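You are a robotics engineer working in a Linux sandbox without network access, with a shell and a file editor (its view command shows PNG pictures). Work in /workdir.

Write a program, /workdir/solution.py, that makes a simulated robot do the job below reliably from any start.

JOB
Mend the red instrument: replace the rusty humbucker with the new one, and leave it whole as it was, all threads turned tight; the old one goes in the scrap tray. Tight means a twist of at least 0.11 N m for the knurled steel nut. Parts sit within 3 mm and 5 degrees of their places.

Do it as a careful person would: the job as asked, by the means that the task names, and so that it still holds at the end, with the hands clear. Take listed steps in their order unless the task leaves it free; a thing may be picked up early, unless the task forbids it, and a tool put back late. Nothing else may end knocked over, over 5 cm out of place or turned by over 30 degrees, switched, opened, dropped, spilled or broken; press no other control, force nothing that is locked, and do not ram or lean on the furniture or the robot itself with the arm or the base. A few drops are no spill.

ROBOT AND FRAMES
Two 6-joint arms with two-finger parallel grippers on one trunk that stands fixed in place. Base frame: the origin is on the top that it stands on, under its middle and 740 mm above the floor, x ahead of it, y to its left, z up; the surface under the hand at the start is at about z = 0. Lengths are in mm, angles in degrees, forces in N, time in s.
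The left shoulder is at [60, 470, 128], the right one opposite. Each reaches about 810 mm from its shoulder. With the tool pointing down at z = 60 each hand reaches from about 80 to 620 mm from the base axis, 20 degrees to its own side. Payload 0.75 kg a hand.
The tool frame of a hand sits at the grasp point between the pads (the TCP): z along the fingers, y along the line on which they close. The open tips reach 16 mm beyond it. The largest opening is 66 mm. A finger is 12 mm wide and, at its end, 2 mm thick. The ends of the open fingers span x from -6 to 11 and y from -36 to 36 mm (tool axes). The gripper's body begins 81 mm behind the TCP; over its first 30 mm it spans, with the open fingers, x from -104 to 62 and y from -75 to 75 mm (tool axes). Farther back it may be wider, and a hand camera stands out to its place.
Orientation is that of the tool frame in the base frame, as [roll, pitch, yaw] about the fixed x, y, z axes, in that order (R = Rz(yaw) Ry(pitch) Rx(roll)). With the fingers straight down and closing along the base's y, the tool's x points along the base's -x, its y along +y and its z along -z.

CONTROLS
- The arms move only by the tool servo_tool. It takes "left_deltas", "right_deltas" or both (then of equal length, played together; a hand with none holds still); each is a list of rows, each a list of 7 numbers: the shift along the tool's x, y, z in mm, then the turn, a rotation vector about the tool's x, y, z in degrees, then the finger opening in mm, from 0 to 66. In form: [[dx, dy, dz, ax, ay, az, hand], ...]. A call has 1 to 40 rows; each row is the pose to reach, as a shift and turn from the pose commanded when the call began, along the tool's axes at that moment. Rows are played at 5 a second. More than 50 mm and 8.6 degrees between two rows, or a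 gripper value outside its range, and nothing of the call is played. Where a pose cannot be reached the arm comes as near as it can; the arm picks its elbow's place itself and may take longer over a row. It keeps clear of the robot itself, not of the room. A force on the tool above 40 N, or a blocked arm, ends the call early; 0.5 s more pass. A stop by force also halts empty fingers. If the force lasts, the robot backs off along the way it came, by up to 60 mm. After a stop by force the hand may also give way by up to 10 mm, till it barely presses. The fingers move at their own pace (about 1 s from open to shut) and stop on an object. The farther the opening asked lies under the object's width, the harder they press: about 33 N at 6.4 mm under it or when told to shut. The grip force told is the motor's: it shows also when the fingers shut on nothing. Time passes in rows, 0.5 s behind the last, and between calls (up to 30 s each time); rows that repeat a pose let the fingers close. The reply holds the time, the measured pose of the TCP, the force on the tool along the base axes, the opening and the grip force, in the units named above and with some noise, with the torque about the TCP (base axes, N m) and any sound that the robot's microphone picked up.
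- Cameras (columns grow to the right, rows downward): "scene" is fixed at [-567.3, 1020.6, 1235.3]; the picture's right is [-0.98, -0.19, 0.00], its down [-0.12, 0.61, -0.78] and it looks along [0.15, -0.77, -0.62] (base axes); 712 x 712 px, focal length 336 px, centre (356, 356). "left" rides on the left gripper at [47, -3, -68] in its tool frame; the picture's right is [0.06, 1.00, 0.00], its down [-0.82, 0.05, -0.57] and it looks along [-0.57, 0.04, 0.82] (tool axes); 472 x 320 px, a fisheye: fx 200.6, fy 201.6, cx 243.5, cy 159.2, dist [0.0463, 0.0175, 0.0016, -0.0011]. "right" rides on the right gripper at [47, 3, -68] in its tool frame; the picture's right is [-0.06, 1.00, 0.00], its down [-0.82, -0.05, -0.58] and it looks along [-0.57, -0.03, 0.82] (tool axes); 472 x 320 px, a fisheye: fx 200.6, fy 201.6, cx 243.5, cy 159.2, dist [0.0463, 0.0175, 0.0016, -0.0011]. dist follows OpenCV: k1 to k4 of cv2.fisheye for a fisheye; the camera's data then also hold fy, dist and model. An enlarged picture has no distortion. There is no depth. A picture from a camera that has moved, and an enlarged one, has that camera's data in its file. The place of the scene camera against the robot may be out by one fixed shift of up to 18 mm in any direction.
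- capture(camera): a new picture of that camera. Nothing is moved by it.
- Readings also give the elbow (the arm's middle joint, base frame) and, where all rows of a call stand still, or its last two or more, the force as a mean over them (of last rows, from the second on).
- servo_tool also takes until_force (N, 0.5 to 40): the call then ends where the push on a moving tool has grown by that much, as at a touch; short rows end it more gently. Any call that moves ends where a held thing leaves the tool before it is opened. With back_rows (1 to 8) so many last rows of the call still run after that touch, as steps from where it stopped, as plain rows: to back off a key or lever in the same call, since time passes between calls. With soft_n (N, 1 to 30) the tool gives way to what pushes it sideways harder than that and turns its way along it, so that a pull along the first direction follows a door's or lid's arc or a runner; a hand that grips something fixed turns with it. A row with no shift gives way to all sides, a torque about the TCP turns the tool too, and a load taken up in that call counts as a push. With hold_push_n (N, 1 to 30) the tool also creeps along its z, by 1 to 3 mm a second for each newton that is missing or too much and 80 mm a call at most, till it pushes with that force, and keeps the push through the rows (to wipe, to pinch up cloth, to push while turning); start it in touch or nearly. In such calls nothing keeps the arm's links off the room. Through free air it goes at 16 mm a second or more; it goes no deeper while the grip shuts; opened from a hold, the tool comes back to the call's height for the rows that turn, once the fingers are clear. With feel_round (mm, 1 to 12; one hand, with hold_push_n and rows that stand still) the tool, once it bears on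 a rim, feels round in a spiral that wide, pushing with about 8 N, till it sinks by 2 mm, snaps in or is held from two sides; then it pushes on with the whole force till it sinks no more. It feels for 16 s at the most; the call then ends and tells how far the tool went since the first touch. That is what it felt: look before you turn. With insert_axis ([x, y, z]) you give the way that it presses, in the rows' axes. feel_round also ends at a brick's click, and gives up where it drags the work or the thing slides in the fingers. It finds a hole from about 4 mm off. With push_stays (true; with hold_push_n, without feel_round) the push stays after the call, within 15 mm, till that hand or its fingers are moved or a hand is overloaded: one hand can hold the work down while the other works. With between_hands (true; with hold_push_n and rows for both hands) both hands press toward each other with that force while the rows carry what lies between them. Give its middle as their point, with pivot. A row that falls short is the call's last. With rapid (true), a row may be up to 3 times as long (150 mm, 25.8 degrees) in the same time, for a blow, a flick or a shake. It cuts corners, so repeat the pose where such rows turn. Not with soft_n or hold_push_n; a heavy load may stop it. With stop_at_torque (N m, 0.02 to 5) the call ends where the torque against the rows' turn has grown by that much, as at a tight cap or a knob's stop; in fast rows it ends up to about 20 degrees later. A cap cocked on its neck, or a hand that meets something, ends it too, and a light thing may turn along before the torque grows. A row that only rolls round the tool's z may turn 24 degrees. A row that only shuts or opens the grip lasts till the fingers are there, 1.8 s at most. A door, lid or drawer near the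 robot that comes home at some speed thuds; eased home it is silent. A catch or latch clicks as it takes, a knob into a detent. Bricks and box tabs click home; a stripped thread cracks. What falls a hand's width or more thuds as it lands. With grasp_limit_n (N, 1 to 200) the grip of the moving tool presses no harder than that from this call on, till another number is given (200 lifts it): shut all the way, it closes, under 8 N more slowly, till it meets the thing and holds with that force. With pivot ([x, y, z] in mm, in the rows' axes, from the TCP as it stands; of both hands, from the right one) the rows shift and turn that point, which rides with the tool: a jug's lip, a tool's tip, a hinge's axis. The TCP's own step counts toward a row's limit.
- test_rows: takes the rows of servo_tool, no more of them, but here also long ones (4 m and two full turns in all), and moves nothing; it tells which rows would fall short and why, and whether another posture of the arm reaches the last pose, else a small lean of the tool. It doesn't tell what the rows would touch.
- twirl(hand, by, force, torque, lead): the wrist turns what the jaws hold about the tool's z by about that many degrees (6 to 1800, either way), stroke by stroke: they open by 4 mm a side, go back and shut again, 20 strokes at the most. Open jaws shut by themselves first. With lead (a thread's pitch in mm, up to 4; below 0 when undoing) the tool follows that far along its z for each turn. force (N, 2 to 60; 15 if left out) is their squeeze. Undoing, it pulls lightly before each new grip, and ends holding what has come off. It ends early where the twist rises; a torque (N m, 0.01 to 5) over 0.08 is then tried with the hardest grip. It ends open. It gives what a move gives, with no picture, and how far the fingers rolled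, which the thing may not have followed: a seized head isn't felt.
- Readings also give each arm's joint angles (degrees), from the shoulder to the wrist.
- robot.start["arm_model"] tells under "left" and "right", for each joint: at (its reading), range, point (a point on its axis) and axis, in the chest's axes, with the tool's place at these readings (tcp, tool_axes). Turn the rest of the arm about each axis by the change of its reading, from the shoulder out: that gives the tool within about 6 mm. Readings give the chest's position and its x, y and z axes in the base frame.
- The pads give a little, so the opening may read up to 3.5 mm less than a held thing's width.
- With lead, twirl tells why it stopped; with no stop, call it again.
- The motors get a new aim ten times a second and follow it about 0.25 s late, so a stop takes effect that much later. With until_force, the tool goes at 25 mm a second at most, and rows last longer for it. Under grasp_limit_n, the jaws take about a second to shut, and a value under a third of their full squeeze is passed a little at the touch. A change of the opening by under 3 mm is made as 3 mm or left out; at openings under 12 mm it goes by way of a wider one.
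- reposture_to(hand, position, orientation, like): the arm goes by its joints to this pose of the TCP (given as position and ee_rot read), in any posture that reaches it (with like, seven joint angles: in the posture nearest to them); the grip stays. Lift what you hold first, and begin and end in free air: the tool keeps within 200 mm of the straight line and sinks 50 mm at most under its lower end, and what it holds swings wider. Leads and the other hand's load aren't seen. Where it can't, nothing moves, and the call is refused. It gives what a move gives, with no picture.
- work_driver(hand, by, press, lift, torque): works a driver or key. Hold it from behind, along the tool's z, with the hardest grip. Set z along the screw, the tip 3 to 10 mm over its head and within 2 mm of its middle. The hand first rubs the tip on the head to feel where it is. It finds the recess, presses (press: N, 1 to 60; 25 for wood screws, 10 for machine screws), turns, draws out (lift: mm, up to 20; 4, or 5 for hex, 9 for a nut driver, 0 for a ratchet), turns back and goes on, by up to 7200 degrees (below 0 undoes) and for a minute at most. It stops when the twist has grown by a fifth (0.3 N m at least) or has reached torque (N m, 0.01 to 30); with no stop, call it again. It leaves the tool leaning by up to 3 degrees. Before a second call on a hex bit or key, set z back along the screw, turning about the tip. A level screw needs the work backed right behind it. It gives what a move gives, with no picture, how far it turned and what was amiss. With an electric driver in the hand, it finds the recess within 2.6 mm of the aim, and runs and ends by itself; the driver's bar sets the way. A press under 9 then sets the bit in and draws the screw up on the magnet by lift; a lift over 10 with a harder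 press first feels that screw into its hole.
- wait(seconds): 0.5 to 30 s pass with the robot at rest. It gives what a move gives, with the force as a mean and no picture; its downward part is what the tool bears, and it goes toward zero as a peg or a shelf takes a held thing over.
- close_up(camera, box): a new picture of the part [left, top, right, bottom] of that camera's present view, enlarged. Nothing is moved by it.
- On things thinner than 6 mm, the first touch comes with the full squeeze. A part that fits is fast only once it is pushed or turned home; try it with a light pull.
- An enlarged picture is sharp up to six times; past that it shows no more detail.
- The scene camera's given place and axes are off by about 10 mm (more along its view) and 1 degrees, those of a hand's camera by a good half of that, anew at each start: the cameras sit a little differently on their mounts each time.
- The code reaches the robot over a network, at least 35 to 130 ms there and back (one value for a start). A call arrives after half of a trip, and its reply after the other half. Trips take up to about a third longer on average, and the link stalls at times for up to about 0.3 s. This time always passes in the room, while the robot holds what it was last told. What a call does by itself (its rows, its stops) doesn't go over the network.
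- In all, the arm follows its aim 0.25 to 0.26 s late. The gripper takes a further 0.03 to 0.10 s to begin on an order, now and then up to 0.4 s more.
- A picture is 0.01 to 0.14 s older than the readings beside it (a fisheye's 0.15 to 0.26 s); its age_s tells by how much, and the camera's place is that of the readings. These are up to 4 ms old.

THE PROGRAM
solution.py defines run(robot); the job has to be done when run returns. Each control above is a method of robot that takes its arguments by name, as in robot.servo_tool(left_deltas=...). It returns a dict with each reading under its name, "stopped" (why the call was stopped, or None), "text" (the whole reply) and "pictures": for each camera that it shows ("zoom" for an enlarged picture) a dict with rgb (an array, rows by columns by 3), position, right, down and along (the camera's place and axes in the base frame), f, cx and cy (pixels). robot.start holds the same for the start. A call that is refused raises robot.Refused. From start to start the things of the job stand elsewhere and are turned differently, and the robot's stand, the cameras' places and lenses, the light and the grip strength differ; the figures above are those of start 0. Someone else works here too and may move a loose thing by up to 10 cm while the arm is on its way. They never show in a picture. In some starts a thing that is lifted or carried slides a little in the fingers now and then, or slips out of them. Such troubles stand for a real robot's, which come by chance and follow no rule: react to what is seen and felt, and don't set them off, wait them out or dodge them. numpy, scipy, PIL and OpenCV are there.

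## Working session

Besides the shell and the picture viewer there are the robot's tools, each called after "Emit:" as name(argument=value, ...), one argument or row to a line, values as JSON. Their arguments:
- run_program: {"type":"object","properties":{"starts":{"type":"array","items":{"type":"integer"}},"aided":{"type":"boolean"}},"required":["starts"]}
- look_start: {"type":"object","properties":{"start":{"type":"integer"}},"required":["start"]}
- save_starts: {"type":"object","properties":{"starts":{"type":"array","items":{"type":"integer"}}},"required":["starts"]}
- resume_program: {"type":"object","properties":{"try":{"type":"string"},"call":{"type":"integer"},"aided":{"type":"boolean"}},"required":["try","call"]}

Start 0 reads:
time_s: 0.0
left_position: [396.0, 470.5, 235.8]
left_ee_rot: [-179.9, -0.8, -180.0]
left_ft_force: [0.0, 1.3, 0.3]
left_wrist_torque: [0.0, -0.04, 0.0]
left_finger_gap: 66.0
left_finger_force: 0.0
left_joint angles: [-0.2, -3.9, 0.0, 93.2, 0.1, 91.6, -0.2]
left_elbow: [99.1, 470.0, 431.0]
right_position: [412.8, -404.9, 242.0]
right_ee_rot: [-179.9, -0.8, -179.9]
right_ft_force: [-1.2, 1.0, 1.0]
right_wrist_torque: [-0.02, -0.01, -0.02]
right_finger_gap: 66.0
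right_finger_force: 0.1
right_joint angles: [10.4, 0.4, 0.0, 86.9, 0.0, 93.5, 10.3]
right_elbow: [121.1, -459.1, 428.1]
chest position: [0.1, 0.1, 128.0]
chest axes: [[1.0, 0.0, 0.0], [0.0, 1.0, 0.0], [0.0, 0.0, 1.0]]
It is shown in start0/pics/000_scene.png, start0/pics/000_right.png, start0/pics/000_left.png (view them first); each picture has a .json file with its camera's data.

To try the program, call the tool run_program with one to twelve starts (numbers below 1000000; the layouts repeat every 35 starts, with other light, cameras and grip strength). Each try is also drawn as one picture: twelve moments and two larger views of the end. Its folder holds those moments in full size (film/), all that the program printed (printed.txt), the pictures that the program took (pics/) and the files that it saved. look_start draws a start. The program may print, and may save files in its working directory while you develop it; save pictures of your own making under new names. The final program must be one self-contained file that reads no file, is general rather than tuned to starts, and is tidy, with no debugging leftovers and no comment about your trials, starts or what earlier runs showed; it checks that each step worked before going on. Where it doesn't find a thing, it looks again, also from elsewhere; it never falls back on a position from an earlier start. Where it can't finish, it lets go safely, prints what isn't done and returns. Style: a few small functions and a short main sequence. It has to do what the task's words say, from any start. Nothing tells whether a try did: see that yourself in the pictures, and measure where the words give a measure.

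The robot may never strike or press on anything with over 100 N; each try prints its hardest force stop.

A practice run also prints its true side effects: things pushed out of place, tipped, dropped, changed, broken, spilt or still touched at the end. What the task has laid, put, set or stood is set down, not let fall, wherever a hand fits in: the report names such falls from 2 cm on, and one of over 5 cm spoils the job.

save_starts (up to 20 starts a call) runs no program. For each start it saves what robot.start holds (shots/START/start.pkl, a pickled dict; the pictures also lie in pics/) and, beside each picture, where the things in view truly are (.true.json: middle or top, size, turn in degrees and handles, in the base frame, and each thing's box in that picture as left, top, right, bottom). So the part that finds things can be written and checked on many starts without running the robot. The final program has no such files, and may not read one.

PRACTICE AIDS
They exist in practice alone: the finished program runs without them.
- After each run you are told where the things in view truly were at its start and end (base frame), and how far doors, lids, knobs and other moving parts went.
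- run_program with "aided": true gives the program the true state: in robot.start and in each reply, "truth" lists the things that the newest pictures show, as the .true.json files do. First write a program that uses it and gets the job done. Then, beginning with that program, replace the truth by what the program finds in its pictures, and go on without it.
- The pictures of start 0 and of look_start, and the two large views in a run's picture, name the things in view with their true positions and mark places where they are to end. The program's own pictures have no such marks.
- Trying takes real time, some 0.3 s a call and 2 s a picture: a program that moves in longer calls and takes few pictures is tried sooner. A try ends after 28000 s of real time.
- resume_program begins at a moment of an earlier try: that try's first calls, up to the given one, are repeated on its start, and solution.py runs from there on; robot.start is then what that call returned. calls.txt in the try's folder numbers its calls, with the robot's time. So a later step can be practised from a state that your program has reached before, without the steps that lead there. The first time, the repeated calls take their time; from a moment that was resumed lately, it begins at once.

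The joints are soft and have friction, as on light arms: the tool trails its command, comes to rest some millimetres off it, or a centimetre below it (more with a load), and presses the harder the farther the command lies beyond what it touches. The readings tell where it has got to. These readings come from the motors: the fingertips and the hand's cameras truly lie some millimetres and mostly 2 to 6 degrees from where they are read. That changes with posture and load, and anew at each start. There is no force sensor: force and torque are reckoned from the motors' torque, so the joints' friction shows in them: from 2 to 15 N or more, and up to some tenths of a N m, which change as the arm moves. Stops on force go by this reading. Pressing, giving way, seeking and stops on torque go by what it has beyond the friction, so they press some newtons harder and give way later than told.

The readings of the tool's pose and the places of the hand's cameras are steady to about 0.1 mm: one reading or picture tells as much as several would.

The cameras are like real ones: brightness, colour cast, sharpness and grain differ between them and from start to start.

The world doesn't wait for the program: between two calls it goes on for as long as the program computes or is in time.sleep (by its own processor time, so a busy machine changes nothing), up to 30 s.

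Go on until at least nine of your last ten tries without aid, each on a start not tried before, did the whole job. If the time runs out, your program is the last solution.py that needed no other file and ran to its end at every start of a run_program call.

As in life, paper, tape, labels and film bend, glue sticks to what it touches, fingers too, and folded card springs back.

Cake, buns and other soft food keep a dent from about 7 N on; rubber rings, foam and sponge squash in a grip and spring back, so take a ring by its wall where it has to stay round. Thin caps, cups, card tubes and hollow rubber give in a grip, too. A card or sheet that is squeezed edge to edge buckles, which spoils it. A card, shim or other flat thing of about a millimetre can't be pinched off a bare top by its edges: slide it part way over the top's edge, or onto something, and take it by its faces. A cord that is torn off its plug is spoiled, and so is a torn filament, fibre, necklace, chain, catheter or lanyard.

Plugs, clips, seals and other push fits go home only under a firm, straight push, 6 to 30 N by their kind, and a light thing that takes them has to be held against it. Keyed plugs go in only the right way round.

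```bash
cd /workdir; ls -laR . | head -50; for f in start0/pics/*.json; do echo $f; cat $f; echo; done; nproc; free -g; python3 -c "import sys,cv2,scipy,numpy;print(sys.version,cv2.__version__,scipy.__version__,numpy.__version__)"; pip list 2>/dev/null
```

```text
.:
total 16
drwxr-xr-x  4 agent agent 4096 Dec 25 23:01 .
drwxr-xr-x 22 root  root  4096 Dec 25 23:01 ..
drwxr-xr-x  2 agent agent 4096 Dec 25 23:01 pics
drwxr-xr-x  3 agent agent 4096 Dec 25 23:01 start0

./pics:
total 8
drwxr-xr-x 2 agent agent 4096 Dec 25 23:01 .
drwxr-xr-x 4 agent agent 4096 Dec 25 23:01 ..

./start0:
total 12
drwxr-xr-x 3 agent agent 4096 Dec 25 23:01 .
drwxr-xr-x 4 agent agent 4096 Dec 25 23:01 ..
drwxr-xr-x 2 agent agent 4096 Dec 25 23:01 pics

./start0/pics:
total 1268
drwxr-xr-x 2 agent agent   4096 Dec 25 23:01 .
drwxr-xr-x 3 agent agent   4096 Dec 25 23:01 ..
-rw-r--r-- 1 agent agent    272 Jan  1  1970 000_left.json
-rw-r--r-- 1 agent agent 241519 Jan  1  1970 000_left.png
-rw-r--r-- 1 agent agent    274 Jan  1  1970 000_right.json
-rw-r--r-- 1 agent agent 207932 Jan  1  1970 000_right.png
-rw-r--r-- 1 agent agent    198 Jan  1  1970 000_scene.json
-rw-r--r-- 1 agent agent 823774 Jan  1  1970 000_scene.png
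start0/pics/000_left.json
{"position": [350.4, 468.2, 304.0], "right": [-0.0593, 0.9982, -0.0004], "down": [0.8248, 0.0493, 0.5632], "along": [0.5623, 0.0331, -0.8262], "f": 200.6, "cx": 243.5, "cy": 159.2, "fy": 201.6, "dist": [0.0463, 0.0175, 0.0016, -0.0011], "model": "fisheye", "age_s": 0.227}
start0/pics/000_right.json
{"position": [367.0, -402.3, 310.2], "right": [0.0584, 0.9983, -0.0029], "down": [0.8243, -0.0466, 0.5643], "along": [0.5631, -0.0353, -0.8256], "f": 200.6, "cx": 243.5, "cy": 159.2, "fy": 201.6, "dist": [0.0463, 0.0175, 0.0016, -0.0011], "model": "fisheye", "age_s": 0.181}
start0/pics/000_scene.json
{"position": [-567.3, 1020.6, 1235.3], "right": [-0.9821, -0.1886, 0.0], "down": [-0.117, 0.6092, -0.7844], "along": [0.1479, -0.7703, -0.6203], "f": 336.4, "cx": 356.0, "cy": 356.0, "age_s": 0.044}
2
               total        used        free      shared  buff/cache   available
Mem:               3           0           3           0           0           3
Swap:              0           0           0
3.13.15 (main, Aug  5 2026, 12:25:43) [GCC 15.3.0] 4.12.0 1.16.1 2.3.5
```

View /workdir/start0/pics/000_scene.png

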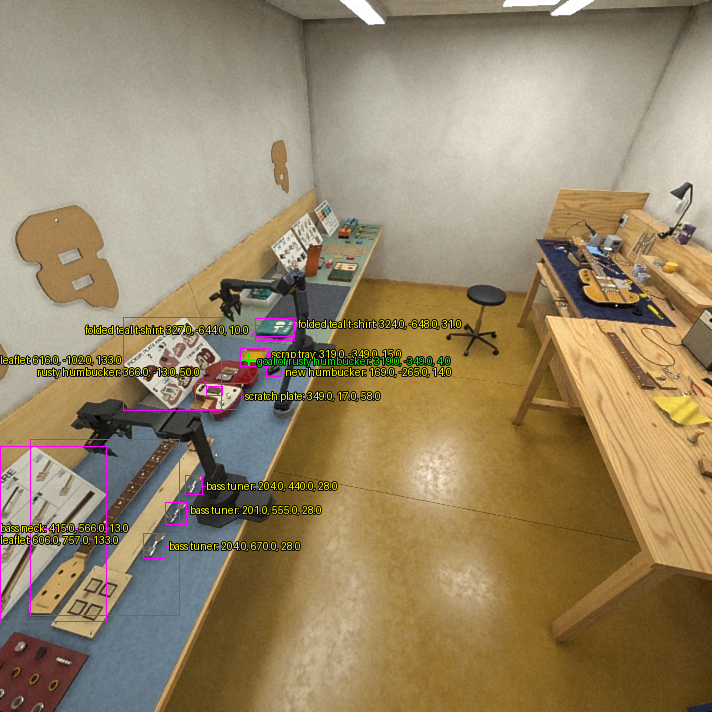

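View /workdir/start0/pics/000_right.png

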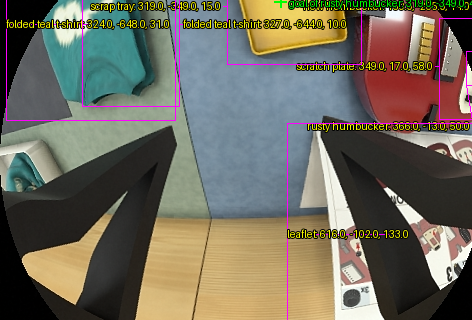

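View /workdir/start0/pics/000_left.png

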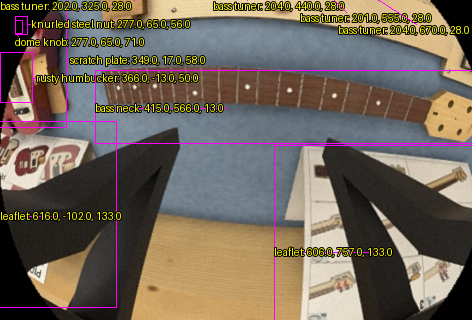

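Emit:
save_starts(
  starts=[0,1,2,3,4,5,6,7,8,9,10,11,12,13,14,15,16,17,18,19],
)

```text
shots/0: start.pkl, pics/000_scene.true.json, pics/000_right.true.json, pics/000_left.true.json
shots/1: start.pkl, pics/000_scene.true.json, pics/000_right.true.json, pics/000_left.true.json
shots/2: start.pkl, pics/000_scene.true.json, pics/000_right.true.json, pics/000_left.true.json
shots/3: start.pkl, pics/000_scene.true.json, pics/000_right.true.json, pics/000_left.true.json
shots/4: start.pkl, pics/000_scene.true.json, pics/000_right.true.json, pics/000_left.true.json
shots/5: start.pkl, pics/000_scene.true.json, pics/000_right.true.json, pics/000_left.true.json
shots/6: start.pkl, pics/000_scene.true.json, pics/000_right.true.json, pics/000_left.true.json
shots/7: start.pkl, pics/000_scene.true.json, pics/000_right.true.json, pics/000_left.true.json
shots/8: start.pkl, pics/000_scene.true.json, pics/000_right.true.json, pics/000_left.true.json
shots/9: start.pkl, pics/000_scene.true.json, pics/000_right.true.json, pics/000_left.true.json
shots/10: start.pkl, pics/000_scene.true.json, pics/000_right.true.json, pics/000_left.true.json
shots/11: start.pkl, pics/000_scene.true.json, pics/000_right.true.json, pics/000_left.true.json
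shots/12: start.pkl, pics/000_scene.true.json, pics/000_right.true.json, pics/000_left.true.json
shots/13: start.pkl, pics/000_scene.true.json, pics/000_right.true.json, pics/000_left.true.json
shots/14: start.pkl, pics/000_scene.true.json, pics/000_right.true.json, pics/000_left.true.json
shots/15: start.pkl, pics/000_scene.true.json, pics/000_right.true.json, pics/000_left.true.json
shots/16: start.pkl, pics/000_scene.true.json, pics/000_right.true.json, pics/000_left.true.json
shots/17: start.pkl, pics/000_scene.true.json, pics/000_right.true.json, pics/000_left.true.json
shots/18: start.pkl, pics/000_scene.true.json, pics/000_right.true.json, pics/000_left.true.json
shots/19: start.pkl, pics/000_scene.true.json, pics/000_right.true.json, pics/000_left.true.json
```

Emit:
look_start(
  start=1,
)

```text
time_s: 0.0
left_position: [286.8, 28.9, 239.6]
left_ee_rot: [179.1, -0.5, 179.7]
left_ft_force: [0.2, -0.3, -0.4]
left_wrist_torque: [0.0, -0.01, -0.01]
left_finger_gap: 65.9
left_finger_force: 0.0
left_joint angles: [62.8, 33.2, 0.0, 38.8, 0.1, 109.0, 62.5]
left_elbow: [158.1, 279.9, 346.0]
right_position: [336.7, -247.3, 276.5]
right_ee_rot: [-179.4, -0.5, 179.9]
right_ft_force: [-1.0, 0.6, -0.2]
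right_wrist_torque: [-0.01, -0.01, 0.02]
right_finger_gap: 65.9
right_finger_force: 0.1
right_joint angles: [38.9, 0.5, 0.0, 80.2, -0.1, 100.1, 38.9]
right_elbow: [108.0, -430.9, 428.0]
chest position: [0.3, -0.0, 128.0]
chest axes: [[1.0, 0.0, 0.0], [0.0, 1.0, 0.0], [0.0, 0.0, 1.0]]
pictures: runs/002_start1/pics/000_scene.png, runs/002_start1/pics/000_right.png, runs/002_start1/pics/000_left.png
```

```bash
cd /workdir; cat shots/0/pics/000_scene.true.json; echo; cat shots/1/pics/000_left.true.json; echo; python3 -c "
import pickle
s=pickle.load(open('shots/0/start.pkl','rb'))
for k,v in s.items():
    if k=='pictures':
        for c,p in v.items(): print(c,{a:(b if a!='rgb' else b.shape) for a,b in p.items()})
    else: print(k,repr(v))
"
```

```text
{"time_s": 0.0, "things": [{"name": "new humbucker", "centre": [169.0, -265.0, 14.0], "size": [38.0, 86.0, 27.0], "yaw": 145.0, "tilt": 0, "foot_top_z": [0.0, 27.0], "box": [266, 364, 281, 376]}, {"name": "scratch plate", "centre": [349.0, 17.0, 58.0], "size": [151.0, 221.0, 16.0], "yaw": -90.0, "tilt": 0, "foot_top_z": [50.0, 67.0], "box": [195, 383, 241, 409]}, {"name": "knurled steel nut", "centre": [277.0, 65.0, 56.0], "size": [18.0, 17.0, 8.0], "yaw": -90.0, "tilt": 0, "foot_top_z": [52.0, 60.0]}, {"name": "dome knob", "centre": [277.0, 65.0, 71.0], "size": [21.0, 20.0, 18.0], "yaw": -90.0, "tilt": 0, "foot_top_z": [62.0, 80.0]}, {"name": "rusty humbucker", "centre": [366.0, -13.0, 50.0], "size": [38.0, 86.0, 27.0], "yaw": -90.0, "tilt": 0, "foot_top_z": [36.0, 63.0], "box": [206, 386, 222, 395]}, {"name": "scrap tray", "top": [319.0, -349.0, 4.0], "size": [124.0, 124.0], "yaw": -81.0}, {"name": "bass neck", "centre": [415.0, 566.0, 13.0], "size": [698.0, 84.0, 26.0], "yaw": -90.0, "tilt": 0, "foot_top_z": [0.0, 26.0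], "box": [30, 439, 179, 615]}, {"name": "scrap tray", "centre": [319.0, -349.0, 15.0], "size": [130.0, 130.0, 30.0], "yaw": -81.0, "tilt": 0, "foot_top_z": [0.0, 30.0], "box": [240, 348, 268, 366]}, {"name": "bass tuner", "centre": [204.0, 440.0, 28.0], "size": [78.0, 30.0, 57.0], "yaw": -88.0, "tilt": 0, "foot_top_z": [0.0, 57.0], "box": [185, 475, 202, 494]}, {"name": "bass tuner", "centre": [201.0, 555.0, 28.0], "size": [78.0, 30.0, 57.0], "yaw": -94.0, "tilt": 0, "foot_top_z": [0.0, 57.0], "box": [165, 502, 186, 524]}, {"name": "bass tuner", "centre": [202.0, 325.0, 28.0], "size": [78.0, 30.0, 57.0], "yaw": -92.0, "tilt": 0, "foot_top_z": [0.0, 57.0]}, {"name": "folded teal t-shirt", "centre": [324.0, -648.0, 31.0], "size": [189.0, 229.0, 21.0], "yaw": -89.0, "tilt": 0, "foot_top_z": [18.0, 43.0], "box": [255, 318, 294, 336]}, {"name": "folded teal t-shirt", "centre": [327.0, -644.0, 10.0], "size": [189.0, 229.0, 21.0], "yaw": -91.0, "tilt": 0, "foot_top_z": [-2.0, 22.0], "box": [255, 325, 294, 340]}, {"name": "bass tuner", "centre": [204.0, 670.0, 28.0], "size": [78.0, 30.0, 57.0], "yaw": -87.0, "tilt": 0, "foot_top_z": [0.0, 57.0], "box": [143, 533, 165, 558]}, {"name": "leaflet", "centre": [606.0, 757.0, 133.0], "size": [420.0, 193.0, 265.0], "yaw": -90.0, "tilt": 0, "foot_top_z": [0.0, 265.0], "box": [0, 446, 106, 621]}, {"name": "leaflet", "centre": [616.0, -102.0, 133.0], "size": [420.0, 193.0, 265.0], "yaw": -93.0, "tilt": 0, "foot_top_z": [0.0, 265.0], "box": [123, 317, 221, 410]}]}
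{"time_s": 0.0, "things": [{"name": "new humbucker", "centre": [253.0, -275.0, 14.0], "size": [38.0, 86.0, 27.0], "yaw": 87.0, "tilt": 0, "foot_top_z": [0.0, 27.0], "box": [30, 6, 74, 70]}, {"name": "scratch plate", "centre": [349.0, 17.0, 58.0], "size": [151.0, 221.0, 16.0], "yaw": -90.0, "tilt": 0, "foot_top_z": [50.0, 67.0], "box": [161, 25, 289, 172]}, {"name": "knurled steel nut", "centre": [277.0, 65.0, 56.0], "size": [18.0, 17.0, 8.0], "yaw": -90.0, "tilt": 0, "foot_top_z": [52.0, 60.0]}, {"name": "knurled steel nut", "centre": [270.0, 15.0, 56.0], "size": [18.0, 17.0, 8.0], "yaw": -90.0, "tilt": 0, "foot_top_z": [52.0, 60.0]}, {"name": "knurled steel nut", "centre": [266.0, -33.0, 56.0], "size": [18.0, 17.0, 8.0], "yaw": -90.0, "tilt": 0, "foot_top_z": [52.0, 60.0], "box": [178, 41, 195, 57]}, {"name": "dome knob", "centre": [277.0, 65.0, 71.0], "size": [21.0, 20.0, 18.0], "yaw": -90.0, "tilt": 0, "foot_top_z": [62.0, 80.0], "box": [257, 59, 277, 79]}, {"name": "dome knob", "centre": [270.0, 15.0, 71.0], "size": [21.0, 20.0, 18.0], "yaw": -90.0, "tilt": 0, "foot_top_z": [62.0, 80.0], "box": [215, 47, 235, 67]}, {"name": "rusty humbucker", "centre": [366.0, -13.0, 50.0], "size": [38.0, 86.0, 27.0], "yaw": -90.0, "tilt": 0, "foot_top_z": [36.0, 63.0], "box": [184, 96, 215, 147]}, {"name": "leaflet", "centre": [623.0, -112.0, 133.0], "size": [420.0, 193.0, 265.0], "yaw": -92.0, "tilt": 0, "foot_top_z": [0.0, 265.0], "box": [40, 170, 256, 335]}, {"name": "scrap tray", "centre": [519.0, -424.0, 15.0], "size": [130.0, 130.0, 30.0], "yaw": -85.0, "tilt": 0, "foot_top_z": [0.0, 30.0], "box": [16, 131, 62, 164]}, {"name": "bass tuner", "centre": [202.0, 325.0, 28.0], "size": [78.0, 30.0, 57.0], "yaw": -92.0, "tilt": 0, "foot_top_z": [0.0, 57.0], "box": [394, 41, 447, 78]}]}
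stopped None
text 'time_s: 0.0\nleft_position: [396.0, 470.5, 235.8]\nleft_ee_rot: [-179.9, -0.8, -180.0]\nleft_ft_force: [0.0, 1.3, 0.3]\nleft_wrist_torque: [0.0, -0.04, 0.0]\nleft_finger_gap: 66.0\nleft_finger_force: 0.0\nleft_joint angles: [-0.2, -3.9, 0.0, 93.2, 0.1, 91.6, -0.2]\nleft_elbow: [99.1, 470.0, 431.0]\nright_position: [412.8, -404.9, 242.0]\nright_ee_rot: [-179.9, -0.8, -179.9]\nright_ft_force: [-1.2, 1.0, 1.0]\nright_wrist_torque: [-0.02, -0.01, -0.02]\nright_finger_gap: 66.0\nright_finger_force: 0.1\nright_joint angles: [10.4, 0.4, 0.0, 86.9, 0.0, 93.5, 10.3]\nright_elbow: [121.1, -459.1, 428.1]\nchest position: [0.1, 0.1, 128.0]\nchest axes: [[1.0, 0.0, 0.0], [0.0, 1.0, 0.0], [0.0, 0.0, 1.0]]'
time_s 0.0
left_position [396.0, 470.5, 235.8]
left_ee_rot [-179.9, -0.8, -180.0]
left_ft_force [0.0, 1.3, 0.3]
left_wrist_torque [0.0, -0.04, 0.0]
left_finger_gap 66.0
left_finger_force 0.0
left_joint angles [-0.2, -3.9, 0.0, 93.2, 0.1, 91.6, -0.2]
left_elbow [99.1, 470.0, 431.0]
right_position [412.8, -404.9, 242.0]
right_ee_rot [-179.9, -0.8, -179.9]
right_ft_force [-1.2, 1.0, 1.0]
right_wrist_torque [-0.02, -0.01, -0.02]
right_finger_gap 66.0
right_finger_force 0.1
right_joint angles [10.4, 0.4, 0.0, 86.9, 0.0, 93.5, 10.3]
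right_elbow [121.1, -459.1, 428.1]
chest position [0.1, 0.1, 128.0]
chest axes [[1.0, 0.0, 0.0], [0.0, 1.0, 0.0], [0.0, 0.0, 1.0]]
scene {'position': array([-567.3, 1020.6, 1235.3]), 'right': array([-0.9821, -0.1886,  0.    ]), 'down': array([-0.117 ,  0.6092, -0.7844]), 'along': array([ 0.1479, -0.7703, -0.6203]), 'f': 336.4, 'cx': 356.0, 'cy': 356.0, 'age_s': 0.044, 'rgb': (712, 712, 3)}
right {'position': array([ 367. , -402.3,  310.2]), 'right': array([ 0.0584,  0.9983, -0.0029]), 'down': array([ 0.8243, -0.0466,  0.5643]), 'along': array([ 0.5631, -0.0353, -0.8256]), 'f': 200.6, 'cx': 243.5, 'cy': 159.2, 'fy': 201.6, 'dist': array([ 0.0463,  0.0175,  0.0016, -0.0011]), 'model': 'fisheye', 'age_s': 0.181, 'rgb': (320, 472, 3)}
left {'position': array([350.4, 468.2, 304. ]), 'right': array([-5.930e-02,  9.982e-01, -4.000e-04]), 'down': array([0.8248, 0.0493, 0.5632]), 'along': array([ 0.5623,  0.0331, -0.8262]), 'f': 200.6, 'cx': 243.5, 'cy': 159.2, 'fy': 201.6, 'dist': array([ 0.0463,  0.0175,  0.0016, -0.0011]), 'model': 'fisheye', 'age_s': 0.227, 'rgb': (320, 472, 3)}
arm_model {'left': {'at': [-0.15, -3.93, 0.0, 93.18, 0.06, 91.6, -0.18], 'range': [[-175.0, 175.0], [-104.0, 70.0], [0.0, 0.0], [2.0, 178.0], [-175.0, 175.0], [-105.0, 126.0], [-175.0, 175.0]], 'point': [[60.0, 470.0, -48.0], [60.0, 470.0, 0.0], [60.0, 470.0, 0.0], [98.9, 470.1, 303.4], [298.9, 470.6, 306.0], [398.8, 470.9, 307.3], [397.3, 470.8, 202.6]], 'axis': [[0.0, 0.0, -1.0], [-0.0027, 1.0, 0.0], [0.0, 0.0, 0.0], [-0.0027, 1.0, 0.0], [-0.9999, -0.0027, -0.013], [-0.0026, 1.0, -0.001], [0.015, 0.001, 0.9999]], 'slides': [False, False, False, False, False, False, False], 'tcp': [395.9, 470.7, 107.6], 'tool_axes': [[-0.9999, -0.0003, 0.0142], [-0.0003, 1.0, -0.001], [-0.0142, -0.001, -0.9999]]}, 'right':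 {'at': [10.45, 0.41, 0.0, 86.91, 0.04, 93.48, 10.29], 'range': [[-175.0, 175.0], [-104.0, 70.0], [0.0, 0.0], [2.0, 178.0], [-175.0, 175.0], [-105.0, 126.0], [-175.0, 175.0]], 'point': [[60.0, -470.0, -48.0], [60.0, -470.0, 0.0], [60.0, -470.0, 0.0], [120.7, -458.8, 299.6], [317.2, -422.6, 308.9], [415.4, -404.5, 313.6], [413.9, -404.7, 208.9]], 'axis': [[0.0, 0.0, 1.0], [-0.1813, 0.9834, 0.0], [0.0, 0.0, 0.0], [-0.1813, 0.9834, 0.0], [0.9824, 0.1811, 0.0466], [-0.1814, 0.9834, 0.0007], [-0.014, -0.0019, -0.9999]], 'slides': [False, False, False, False, False, False, False], 'tcp': [412.7, -404.8, 113.9], 'tool_axes': [[-0.9999, -0.002, 0.0132], [-0.002, 1.0, -0.0019], [-0.0132, -0.0019, -0.9999]]}}
```

View /workdir/runs/002_start1/pics/000_scene.png

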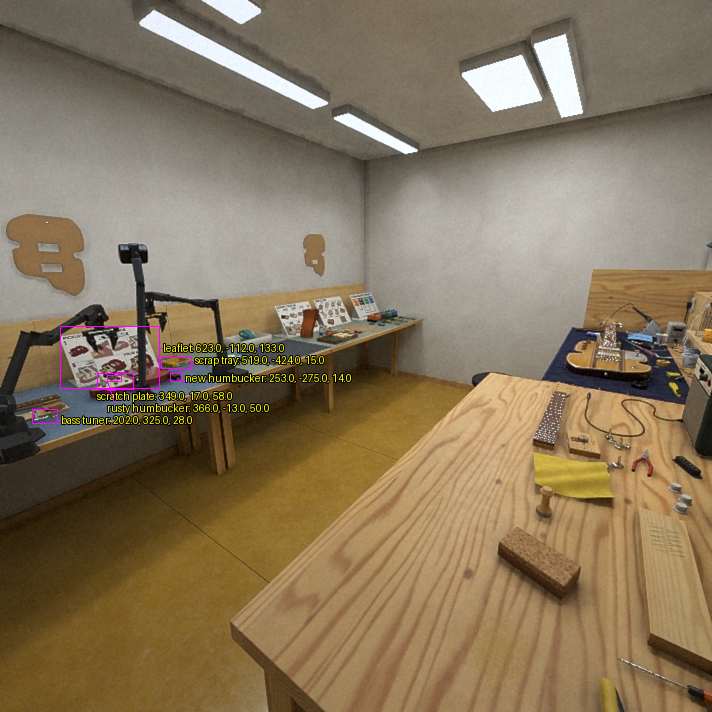

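View /workdir/shots/1/pics/000_left.png

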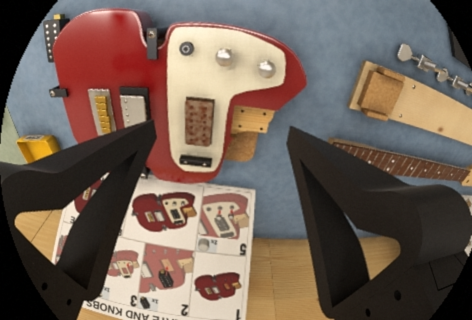

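Emit:
save_starts(
  starts=[20,21,22,23,24,25,26,27,28,29,30,31,32,33,34],
)

```text
shots/20: start.pkl, pics/000_scene.true.json, pics/000_right.true.json, pics/000_left.true.json
shots/21: start.pkl, pics/000_scene.true.json, pics/000_right.true.json, pics/000_left.true.json
shots/22: start.pkl, pics/000_scene.true.json, pics/000_right.true.json, pics/000_left.true.json
shots/23: start.pkl, pics/000_scene.true.json, pics/000_right.true.json, pics/000_left.true.json
shots/24: start.pkl, pics/000_scene.true.json, pics/000_right.true.json, pics/000_left.true.json
shots/25: start.pkl, pics/000_scene.true.json, pics/000_right.true.json, pics/000_left.true.json
shots/26: start.pkl, pics/000_scene.true.json, pics/000_right.true.json, pics/000_left.true.json
shots/27: start.pkl, pics/000_scene.true.json, pics/000_right.true.json, pics/000_left.true.json
shots/28: start.pkl, pics/000_scene.true.json, pics/000_right.true.json, pics/000_left.true.json
shots/29: start.pkl, pics/000_scene.true.json, pics/000_right.true.json, pics/000_left.true.json
shots/30: start.pkl, pics/000_scene.true.json, pics/000_right.true.json, pics/000_left.true.json
shots/31: start.pkl, pics/000_scene.true.json, pics/000_right.true.json, pics/000_left.true.json
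shots/32: start.pkl, pics/000_scene.true.json, pics/000_right.true.json, pics/000_left.true.json
shots/33: start.pkl, pics/000_scene.true.json, pics/000_right.true.json, pics/000_left.true.json
shots/34: start.pkl, pics/000_scene.true.json, pics/000_right.true.json, pics/000_left.true.json
```

```bash
cd /workdir; cat > lay.py <<'E'
import json,glob,pickle,sys
for s in range(35):
    th={}
    for f in glob.glob(f'shots/{s}/pics/*.true.json'):
        for t in json.load(open(f))['things']:
            if 'centre' in t: th[(t['name'],tuple(t['centre']))]=t
    st=pickle.load(open(f'shots/{s}/start.pkl','rb'))
    print('---',s,st['left_position'],st['right_position'],st['pictures']['scene']['position'],st['pictures']['scene']['f'], st['pictures']['left']['rgb'].shape, st['pictures']['left']['f'],st['arm_model']['left']['point'][1],st['arm_model']['right']['point'][1], st['chest position'])
    print('   ','; '.join(f"{k[0]} {[int(x) for x in k[1]]} {int(t['yaw'])}" for k,t in sorted(th.items()) if not any(w in k[0] for w in ('tuner','leaflet','shirt','neck'))))
E
python3 lay.py
```

```text
--- 0 [396.0, 470.5, 235.8] [412.8, -404.9, 242.0] [-567.3 1020.6 1235.3] 336.4 (320, 472, 3) 200.6 [60.0, 470.0, 0.0] [60.0, -470.0, 0.0] [0.1, 0.1, 128.0]
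    dome knob [277, 65, 71] -90; knurled steel nut [277, 65, 56] -90; new humbucker [169, -265, 14] 145; rusty humbucker [366, -13, 50] -90; scrap tray [319, -349, 15] -81; scratch plate [349, 17, 58] -90
--- 1 [286.8, 28.9, 239.6] [336.7, -247.3, 276.5] [-1706.9   665.2   693. ] 348.2 (320, 472, 3) 200.6 [60.0, 470.0, 0.0] [60.0, -470.0, 0.0] [0.3, -0.0, 128.0]
    dome knob [270, 15, 71] -90; dome knob [277, 65, 71] -90; knurled steel nut [266, -33, 56] -90; knurled steel nut [270, 15, 56] -90; knurled steel nut [277, 65, 56] -90; new humbucker [253, -275, 14] 87; rusty humbucker [366, -13, 50] -90; scrap tray [519, -424, 15] -85; scratch plate [349, 17, 58] -90
--- 2 [397.0, 469.6, 304.8] [345.9, -361.0, 311.4] [-1990.5 -2604.   1171.6] 752.3 (320, 472, 3) 200.6 [60.0, 470.0, 0.0] [60.0, -470.0, 0.0] [0.1, 0.0, 127.9]
    dome knob [270, 15, 71] -90; dome knob [277, 65, 71] -90; knurled steel nut [266, -33, 56] -90; knurled steel nut [270, 15, 56] -90; knurled steel nut [277, 65, 56] -90; new humbucker [267, -391, 14] -76; rusty humbucker [366, -13, 50] -90; scrap tray [433, -359, 15] -101; scratch plate [349, 17, 58] -90
--- 3 [287.1, 21.9, 239.4] [339.1, -243.5, 265.6] [-247.5  505.8 1408.6] 370.8 (320, 472, 3) 200.6 [60.0, 470.0, 0.0] [60.0, -470.0, 0.0] [-0.1, 0.1, 128.1]
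    dome knob [270, 15, 71] -90; dome knob [277, 65, 71] -90; knurled steel nut [266, -33, 56] -90; knurled steel nut [270, 15, 56] -90; knurled steel nut [277, 65, 56] -90; new humbucker [237, -276, 14] 84; rusty humbucker [366, -13, 50] -90; scrap tray [375, -360, 15] -89; scratch plate [349, 17, 58] -90
--- 4 [300.5, 470.2, 311.7] [309.0, -282.0, 316.0] [-289.2  862.6 1306.9] 369.2 (320, 472, 3) 200.6 [60.0, 470.0, 0.0] [60.0, -470.0, 0.0] [-0.0, -0.1, 128.0]
    dome knob [270, 15, 71] -90; dome knob [277, 65, 71] -90; knurled steel nut [266, -33, 56] -90; knurled steel nut [270, 15, 56] -90; knurled steel nut [277, 65, 56] -90; new humbucker [174, -270, 14] -154; rusty humbucker [366, -13, 50] -90; scrap tray [332, -386, 15] -172; scratch plate [349, 17, 58] -90
--- 5 [348.9, 48.8, 239.7] [378.9, -386.7, 293.1] [-1464.7   356.2  1483.4] 359.7 (320, 472, 3) 200.6 [60.0, 470.0, 0.0] [60.0, -470.0, 0.0] [-0.0, 0.0, 127.8]
    dome knob [270, 15, 71] -90; dome knob [277, 65, 71] -90; knurled steel nut [266, -33, 56] -90; new humbucker [272, -349, 14] -124; rusty humbucker [366, -13, 50] -90; scrap tray [410, -416, 15] -94; scratch plate [349, 17, 58] -90
--- 6 [397.0, 470.7, 294.6] [321.1, -267.4, 300.5] [-1444.5   882.4  1217.3] 324.3 (320, 472, 3) 200.6 [60.0, 470.0, 0.0] [60.0, -470.0, 0.0] [-0.1, 0.1, 127.9]
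    dome knob [270, 15, 71] -90; dome knob [277, 65, 71] -90; knurled steel nut [266, -33, 56] -90; knurled steel nut [270, 15, 56] -90; knurled steel nut [277, 65, 56] -90; new humbucker [273, -289, 14] 98; rusty humbucker [366, -13, 50] -90; scrap tray [364, -426, 15] -88; scratch plate [349, 17, 58] -90
--- 7 [286.1, 32.6, 240.2] [357.3, -388.7, 295.9] [-1754.3    86.1  1492.4] 364.4 (320, 472, 3) 200.6 [60.0, 470.0, 0.0] [60.0, -470.0, 0.0] [-0.2, 0.1, 127.8]
    dome knob [270, 15, 71] -90; dome knob [277, 65, 71] -90; knurled steel nut [266, -33, 56] -90; knurled steel nut [270, 15, 56] -90; knurled steel nut [277, 65, 56] -90; new humbucker [124, -293, 14] 105; rusty humbucker [366, -13, 50] -90; scrap tray [527, -414, 15] -91; scratch plate [349, 17, 58] -90
--- 8 [286.2, 36.5, 273.9] [350.1, -371.3, 264.1] [-1239.3   869.4  1561.3] 423.9 (320, 472, 3) 200.6 [60.0, 470.0, 0.0] [60.0, -470.0, 0.0] [0.1, -0.1, 128.0]
    dome knob [270, 15, 71] -90; dome knob [277, 65, 71] -90; knurled steel nut [266, -33, 56] -90; knurled steel nut [270, 15, 56] -90; knurled steel nut [277, 65, 56] -90; new humbucker [78, -312, 14] -51; rusty humbucker [366, -13, 50] -90; scrap tray [362, -381, 15] -111; scratch plate [349, 17, 58] -90
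--- 9 [396.9, 469.8, 284.9] [386.9, -399.6, 289.8] [-740.8  984.8 1324.5] 327.3 (320, 472, 3) 200.6 [60.0, 470.0, 0.0] [60.0, -470.0, 0.0] [-0.1, -0.1, 128.0]
    dome knob [270, 15, 71] -90; dome knob [277, 65, 71] -90; knurled steel nut [266, -33, 56] -90; knurled steel nut [270, 15, 56] -90; knurled steel nut [277, 65, 56] -90; new humbucker [193, -332, 14] -2; rusty humbucker [366, -13, 50] -90; scrap tray [357, -387, 15] -83; scratch plate [349, 17, 58] -90
--- 10 [285.3, 42.1, 277.5] [316.3, -273.7, 306.5] [-742.6  928.5 1557.2] 433.4 (320, 472, 3) 200.6 [60.0, 470.0, 0.0] [60.0, -470.0, 0.0] [-0.1, -0.2, 128.0]
    dome knob [270, 15, 71] -90; dome knob [277, 65, 71] -90; knurled steel nut [266, -33, 56] -90; knurled steel nut [270, 15, 56] -90; knurled steel nut [277, 65, 56] -90; new humbucker [190, -351, 14] -70; rusty humbucker [366, -13, 50] -90; scrap tray [377, -356, 15] -100; scratch plate [349, 17, 58] -90
--- 11 [396.5, 469.6, 269.4] [303.4, -356.6, 275.1] [-355.6  795.7 1499.8] 382.9 (320, 472, 3) 200.6 [60.0, 470.0, 0.0] [60.0, -470.0, 0.0] [0.1, -0.1, 128.0]
    dome knob [270, 15, 71] -90; knurled steel nut [266, -33, 56] -90; knurled steel nut [270, 15, 56] -90; new humbucker [215, -429, 14] 29; rusty humbucker [366, -13, 50] -90; scrap tray [500, -393, 15] -92; scratch plate [349, 17, 58] -90
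--- 12 [288.7, 13.4, 239.7] [348.1, -306.4, 271.0] [ -691.8 -2606.2  1260. ] 399.7 (320, 472, 3) 200.6 [60.0, 470.0, 0.0] [60.0, -470.0, 0.0] [-0.2, 0.1, 128.0]
    dome knob [270, 15, 71] -90; dome knob [277, 65, 71] -90; knurled steel nut [266, -33, 56] -90; knurled steel nut [270, 15, 56] -90; knurled steel nut [277, 65, 56] -90; new humbucker [214, -368, 14] -77; rusty humbucker [366, -13, 50] -90; scrap tray [377, -353, 15] -67; scratch plate [349, 17, 58] -90
--- 13 [287.4, 24.7, 239.5] [370.6, -310.3, 278.4] [-1436.8   856.7   692.3] 329.5 (320, 472, 3) 200.6 [60.0, 470.0, 0.0] [60.0, -470.0, 0.0] [0.0, 0.1, 128.2]
    dome knob [270, 15, 71] -90; dome knob [277, 65, 71] -90; knurled steel nut [266, -33, 56] -90; knurled steel nut [270, 15, 56] -90; knurled steel nut [277, 65, 56] -90; new humbucker [294, -349, 14] 15; rusty humbucker [366, -13, 50] -90; scrap tray [431, -416, 15] -88; scratch plate [349, 17, 58] -90
--- 14 [287.6, 20.0, 239.7] [380.9, -272.7, 241.1] [-168.4  479.3 1397. ] 377.5 (320, 472, 3) 200.6 [60.0, 470.0, 0.0] [60.0, -470.0, 0.0] [0.1, -0.0, 128.1]
    dome knob [270, 15, 71] -90; dome knob [277, 65, 71] -90; knurled steel nut [266, -33, 56] -90; knurled steel nut [270, 15, 56] -90; knurled steel nut [277, 65, 56] -90; new humbucker [197, -245, 14] -88; rusty humbucker [366, -13, 50] -90; scrap tray [368, -344, 15] -68; scratch plate [349, 17, 58] -90
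--- 15 [287.6, 24.2, 240.2] [282.3, -212.7, 288.8] [-1648.8 -2658.5  1449. ] 669.7 (320, 472, 3) 200.6 [60.0, 470.0, 0.0] [60.0, -470.0, 0.0] [0.1, -0.1, 128.0]
    dome knob [270, 15, 71] -90; dome knob [277, 65, 71] -90; knurled steel nut [266, -33, 56] -90; knurled steel nut [270, 15, 56] -90; knurled steel nut [277, 65, 56] -90; new humbucker [86, -244, 14] -84; rusty humbucker [366, -13, 50] -90; scrap tray [361, -364, 15] -97; scratch plate [349, 17, 58] -90
--- 16 [287.4, 16.7, 239.6] [285.4, -306.4, 334.7] [-927.6  810.2  964.7] 334.5 (320, 472, 3) 200.6 [60.0, 470.0, 0.0] [60.0, -470.0, 0.0] [0.1, 0.1, 128.1]
    dome knob [270, 15, 71] -90; dome knob [277, 65, 71] -90; knurled steel nut [266, -33, 56] -90; knurled steel nut [270, 15, 56] -90; knurled steel nut [277, 65, 56] -90; new humbucker [286, -292, 14] -54; rusty humbucker [366, -13, 50] -90; scrap tray [374, -421, 15] -96; scratch plate [349, 17, 58] -90
--- 17 [287.1, 25.5, 239.8] [319.2, -269.9, 242.1] [-536.4  579.3 1481.4] 356.1 (320, 472, 3) 200.6 [60.0, 470.0, 0.0] [60.0, -470.0, 0.0] [-0.1, -0.0, 128.1]
    dome knob [270, 15, 71] -90; dome knob [277, 65, 71] -90; knurled steel nut [266, -33, 56] -90; knurled steel nut [270, 15, 56] -90; knurled steel nut [277, 65, 56] -90; new humbucker [150, -329, 14] -108; rusty humbucker [366, -13, 50] -90; scrap tray [343, -373, 15] -65; scratch plate [349, 17, 58] -90
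--- 18 [283.1, 55.1, 271.5] [274.0, -223.0, 322.2] [-1443.4   593.5  1132.7] 342.5 (320, 472, 3) 200.6 [60.0, 470.0, 0.0] [60.0, -470.0, 0.0] [-0.0, 0.1, 128.1]
    dome knob [270, 15, 71] -90; dome knob [277, 65, 71] -90; knurled steel nut [266, -33, 56] -90; knurled steel nut [270, 15, 56] -90; knurled steel nut [277, 65, 56] -90; new humbucker [61, -158, 14] 154; rusty humbucker [366, -13, 50] -90; scrap tray [320, -390, 15] 10; scratch plate [349, 17, 58] -90
--- 19 [348.7, 53.2, 240.1] [407.1, -372.6, 242.2] [-1086.3   948.5  1482.8] 439.0 (320, 472, 3) 200.6 [60.0, 470.0, 0.0] [60.0, -470.0, 0.0] [0.2, -0.1, 128.0]
    dome knob [270, 15, 71] -90; dome knob [277, 65, 71] -90; knurled steel nut [266, -33, 56] -90; new humbucker [193, -292, 14] -137; rusty humbucker [366, -13, 50] -90; scrap tray [410, -386, 15] -97; scratch plate [349, 17, 58] -90
--- 20 [350.1, 42.8, 239.3] [307.9, -283.0, 337.7] [-546.2  571.2 1540.3] 357.5 (320, 472, 3) 200.6 [60.0, 470.0, 0.0] [60.0, -470.0, 0.0] [-0.1, 0.2, 128.2]
    dome knob [270, 15, 71] -90; dome knob [277, 65, 71] -90; knurled steel nut [266, -33, 56] -90; knurled steel nut [270, 15, 56] -90; knurled steel nut [277, 65, 56] -90; new humbucker [122, -244, 14] 13; rusty humbucker [366, -13, 50] -90; scrap tray [355, -352, 15] 168; scratch plate [349, 17, 58] -90
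--- 21 [300.2, 469.7, 312.5] [277.0, -219.9, 317.4] [-482.9  956.4 1189.8] 336.5 (320, 472, 3) 200.6 [60.0, 470.0, 0.0] [60.0, -470.0, 0.0] [0.1, -0.0, 128.2]
    dome knob [270, 15, 71] -90; dome knob [277, 65, 71] -90; knurled steel nut [266, -33, 56] -90; knurled steel nut [277, 65, 56] -90; new humbucker [256, -347, 14] -135; rusty humbucker [366, -13, 50] -90; scrap tray [518, -422, 15] -81; scratch plate [349, 17, 58] -90
--- 22 [286.0, 32.5, 239.9] [337.6, -244.5, 241.8] [-1398.7 -2386.6  1324.4] 470.6 (320, 472, 3) 200.6 [60.0, 470.0, 0.0] [60.0, -470.0, 0.0] [0.1, -0.0, 128.3]
    dome knob [270, 15, 71] -90; dome knob [277, 65, 71] -90; knurled steel nut [266, -33, 56] -90; knurled steel nut [270, 15, 56] -90; knurled steel nut [277, 65, 56] -90; new humbucker [160, -305, 14] -173; rusty humbucker [366, -13, 50] -90; scrap tray [382, -352, 15] -70; scratch plate [349, 17, 58] -90
--- 23 [347.8, 58.6, 239.7] [308.9, -280.9, 310.8] [-267.6  491.7 1534.9] 392.0 (320, 472, 3) 200.6 [60.0, 470.0, 0.0] [60.0, -470.0, 0.0] [-0.2, -0.0, 128.0]
    dome knob [270, 15, 71] -90; dome knob [277, 65, 71] -90; knurled steel nut [266, -33, 56] -90; knurled steel nut [270, 15, 56] -90; knurled steel nut [277, 65, 56] -90; new humbucker [178, -193, 14] -15; rusty humbucker [366, -13, 50] -90; scrap tray [377, -407, 15] -102; scratch plate [349, 17, 58] -90
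--- 24 [396.3, 469.7, 258.4] [351.9, -274.0, 263.6] [-512.1  870.8 1456.6] 356.9 (320, 472, 3) 200.6 [60.0, 470.0, 0.0] [60.0, -470.0, 0.0] [0.1, 0.1, 128.2]
    dome knob [270, 15, 71] -90; dome knob [277, 65, 71] -90; knurled steel nut [266, -33, 56] -90; knurled steel nut [270, 15, 56] -90; knurled steel nut [277, 65, 56] -90; new humbucker [165, -306, 14] -22; rusty humbucker [366, -13, 50] -90; scrap tray [310, -365, 15] -85; scratch plate [349, 17, 58] -90
--- 25 [288.3, 6.9, 241.2] [358.9, -362.7, 295.1] [-1335.3  1068.3  1112.5] 427.5 (320, 472, 3) 200.6 [60.0, 470.0, 0.0] [60.0, -470.0, 0.0] [0.0, 0.1, 127.9]
    dome knob [270, 15, 71] -90; dome knob [277, 65, 71] -90; knurled steel nut [266, -33, 56] -90; knurled steel nut [270, 15, 56] -90; knurled steel nut [277, 65, 56] -90; new humbucker [277, -338, 14] -149; rusty humbucker [366, -13, 50] -90; scrap tray [400, -414, 15] -89; scratch plate [349, 17, 58] -90
--- 26 [288.1, 13.8, 239.4] [318.2, -271.8, 267.3] [-631.2  767.4 1209.5] 323.7 (320, 472, 3) 200.6 [60.0, 470.0, 0.0] [60.0, -470.0, 0.0] [-0.1, -0.0, 128.0]
    dome knob [270, 15, 71] -90; dome knob [277, 65, 71] -90; knurled steel nut [266, -33, 56] -90; knurled steel nut [270, 15, 56] -90; knurled steel nut [277, 65, 56] -90; new humbucker [131, -137, 14] -168; rusty humbucker [366, -13, 50] -90; scrap tray [399, -354, 15] -57; scratch plate [349, 17, 58] -90
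--- 27 [279.5, 71.4, 278.2] [279.7, -216.1, 304.6] [-2023.3 -2474.   1417.1] 695.6 (320, 472, 3) 200.6 [60.0, 470.0, 0.0] [60.0, -470.0, 0.0] [0.1, -0.2, 128.0]
    dome knob [270, 15, 71] -90; dome knob [277, 65, 71] -90; knurled steel nut [266, -33, 56] -90; knurled steel nut [270, 15, 56] -90; knurled steel nut [277, 65, 56] -90; new humbucker [191, 10, 14] -4; rusty humbucker [366, -13, 50] -90; scrap tray [204, -309, 15] 125; scratch plate [349, 17, 58] -90
--- 28 [288.4, 7.2, 239.1] [363.5, -297.3, 241.2] [-468.6  571.9 1501.5] 356.9 (320, 472, 3) 200.6 [60.0, 470.0, 0.0] [60.0, -470.0, 0.0] [-0.1, 0.0, 128.0]
    dome knob [270, 15, 71] -90; dome knob [277, 65, 71] -90; knurled steel nut [266, -33, 56] -90; knurled steel nut [270, 15, 56] -90; knurled steel nut [277, 65, 56] -90; new humbucker [94, -134, 14] 3; rusty humbucker [366, -13, 50] -90; scrap tray [297, -423, 15] -90; scratch plate [349, 17, 58] -90
--- 29 [288.8, 8.9, 239.7] [329.6, -256.7, 242.3] [-774.8  867.2  825.6] 328.1 (320, 472, 3) 200.6 [60.0, 470.0, 0.0] [60.0, -470.0, 0.0] [-0.0, 0.2, 127.8]
    dome knob [270, 15, 71] -90; dome knob [277, 65, 71] -90; knurled steel nut [266, -33, 56] -90; knurled steel nut [270, 15, 56] -90; knurled steel nut [277, 65, 56] -90; new humbucker [157, -212, 14] -102; rusty humbucker [366, -13, 50] -90; scrap tray [371, -356, 15] -75; scratch plate [349, 17, 58] -90
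--- 30 [348.1, 56.1, 239.8] [320.0, -313.4, 272.9] [-805.8  500.1 1491.5] 354.5 (320, 472, 3) 200.6 [60.0, 470.0, 0.0] [60.0, -470.0, 0.0] [-0.0, 0.0, 128.1]
    dome knob [270, 15, 71] -90; dome knob [277, 65, 71] -90; knurled steel nut [266, -33, 56] -90; knurled steel nut [270, 15, 56] -90; knurled steel nut [277, 65, 56] -90; new humbucker [202, -308, 14] 12; rusty humbucker [366, -13, 50] -90; scrap tray [408, -399, 15] -91; scratch plate [349, 17, 58] -90
--- 31 [396.4, 470.0, 268.4] [389.2, -447.4, 273.7] [-431.6  980.2 1286.9] 352.7 (320, 472, 3) 200.6 [60.0, 470.0, 0.0] [60.0, -470.0, 0.0] [0.1, 0.1, 128.1]
    knurled steel nut [266, -83, 56] -90; new humbucker [137, -188, 14] 26; rusty humbucker [366, -63, 50] -90; scrap tray [287, -438, 15] 53; scratch plate [349, -33, 58] -90
--- 32 [347.6, 59.0, 239.9] [319.1, -270.5, 299.4] [-344.5  601.4 1401.9] 363.6 (320, 472, 3) 200.6 [60.0, 470.0, 0.0] [60.0, -470.0, 0.0] [0.1, 0.1, 128.1]
    dome knob [270, 15, 71] -90; dome knob [277, 65, 71] -90; knurled steel nut [266, -33, 56] -90; knurled steel nut [270, 15, 56] -90; knurled steel nut [277, 65, 56] -90; new humbucker [168, -298, 14] -105; rusty humbucker [366, -13, 50] -90; scrap tray [412, -388, 15] -86; scratch plate [349, 17, 58] -90
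--- 33 [343.7, 76.9, 240.4] [284.5, -210.1, 284.3] [-909.4  939.2 1526.6] 444.0 (320, 472, 3) 200.6 [60.0, 470.0, 0.0] [60.0, -470.0, 0.0] [-0.1, -0.0, 128.2]
    dome knob [270, 15, 71] -90; dome knob [277, 65, 71] -90; knurled steel nut [266, -33, 56] -90; knurled steel nut [270, 15, 56] -90; knurled steel nut [277, 65, 56] -90; new humbucker [181, -46, 14] -38; rusty humbucker [366, -13, 50] -90; scrap tray [275, -337, 15] -103; scratch plate [349, 17, 58] -90
--- 34 [287.3, 21.1, 240.0] [386.4, -381.4, 271.6] [-1741.7 -2145.6  1393. ] 467.8 (320, 472, 3) 200.6 [60.0, 470.0, 0.0] [60.0, -470.0, 0.0] [-0.0, 0.1, 127.8]
    dome knob [270, 15, 71] -90; dome knob [277, 65, 71] -90; knurled steel nut [266, -33, 56] -90; knurled steel nut [270, 15, 56] -90; knurled steel nut [277, 65, 56] -90; new humbucker [227, -301, 14] 134; rusty humbucker [366, -13, 50] -90; scrap tray [410, -328, 15] -97; scratch plate [349, 17, 58] -90
```

```bash
cd /workdir; cat > solution.py <<'E'
import numpy as np, pickle
from scipy.spatial.transform import Rotation as Rot
from PIL import Image

def run(robot):
    print([m for m in dir(robot) if not m.startswith('_')])
    r = robot.close_up(camera='left', box=[150, 10, 310, 180]); print(r['text']); print({k:v for k,v in r['pictures']['zoom'].items() if k!='rgb'}, r['pictures']['zoom']['rgb'].shape)
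    r = robot.close_up(camera='left', box=[60, 170, 260, 320]); print(r['text'])
    r = robot.close_up(camera='left', box=[170, 25, 250, 80]); print(r['text']);print({k:v for k,v in r['pictures']['zoom'].items() if k!='rgb'}, r['pictures']['zoom']['rgb'].shape)
    r = robot.close_up(camera='scene', box=[55, 320, 175, 400]); print(r['text']);print({k:v for k,v in r['pictures']['zoom'].items() if k!='rgb'}, r['pictures']['zoom']['rgb'].shape)
    r = robot.servo_tool(left_deltas=[[-20,0,0,0,0,0,66],[-40,0,0,0,-8,0,66],[-60,0,0,0,-16,0,66],[-60,0,0,0,-16,0,66]]); print(r['text']); print(r.keys(), r['pictures'].keys()); print(r.get('truth'))
E
```

```text
(no output)
```

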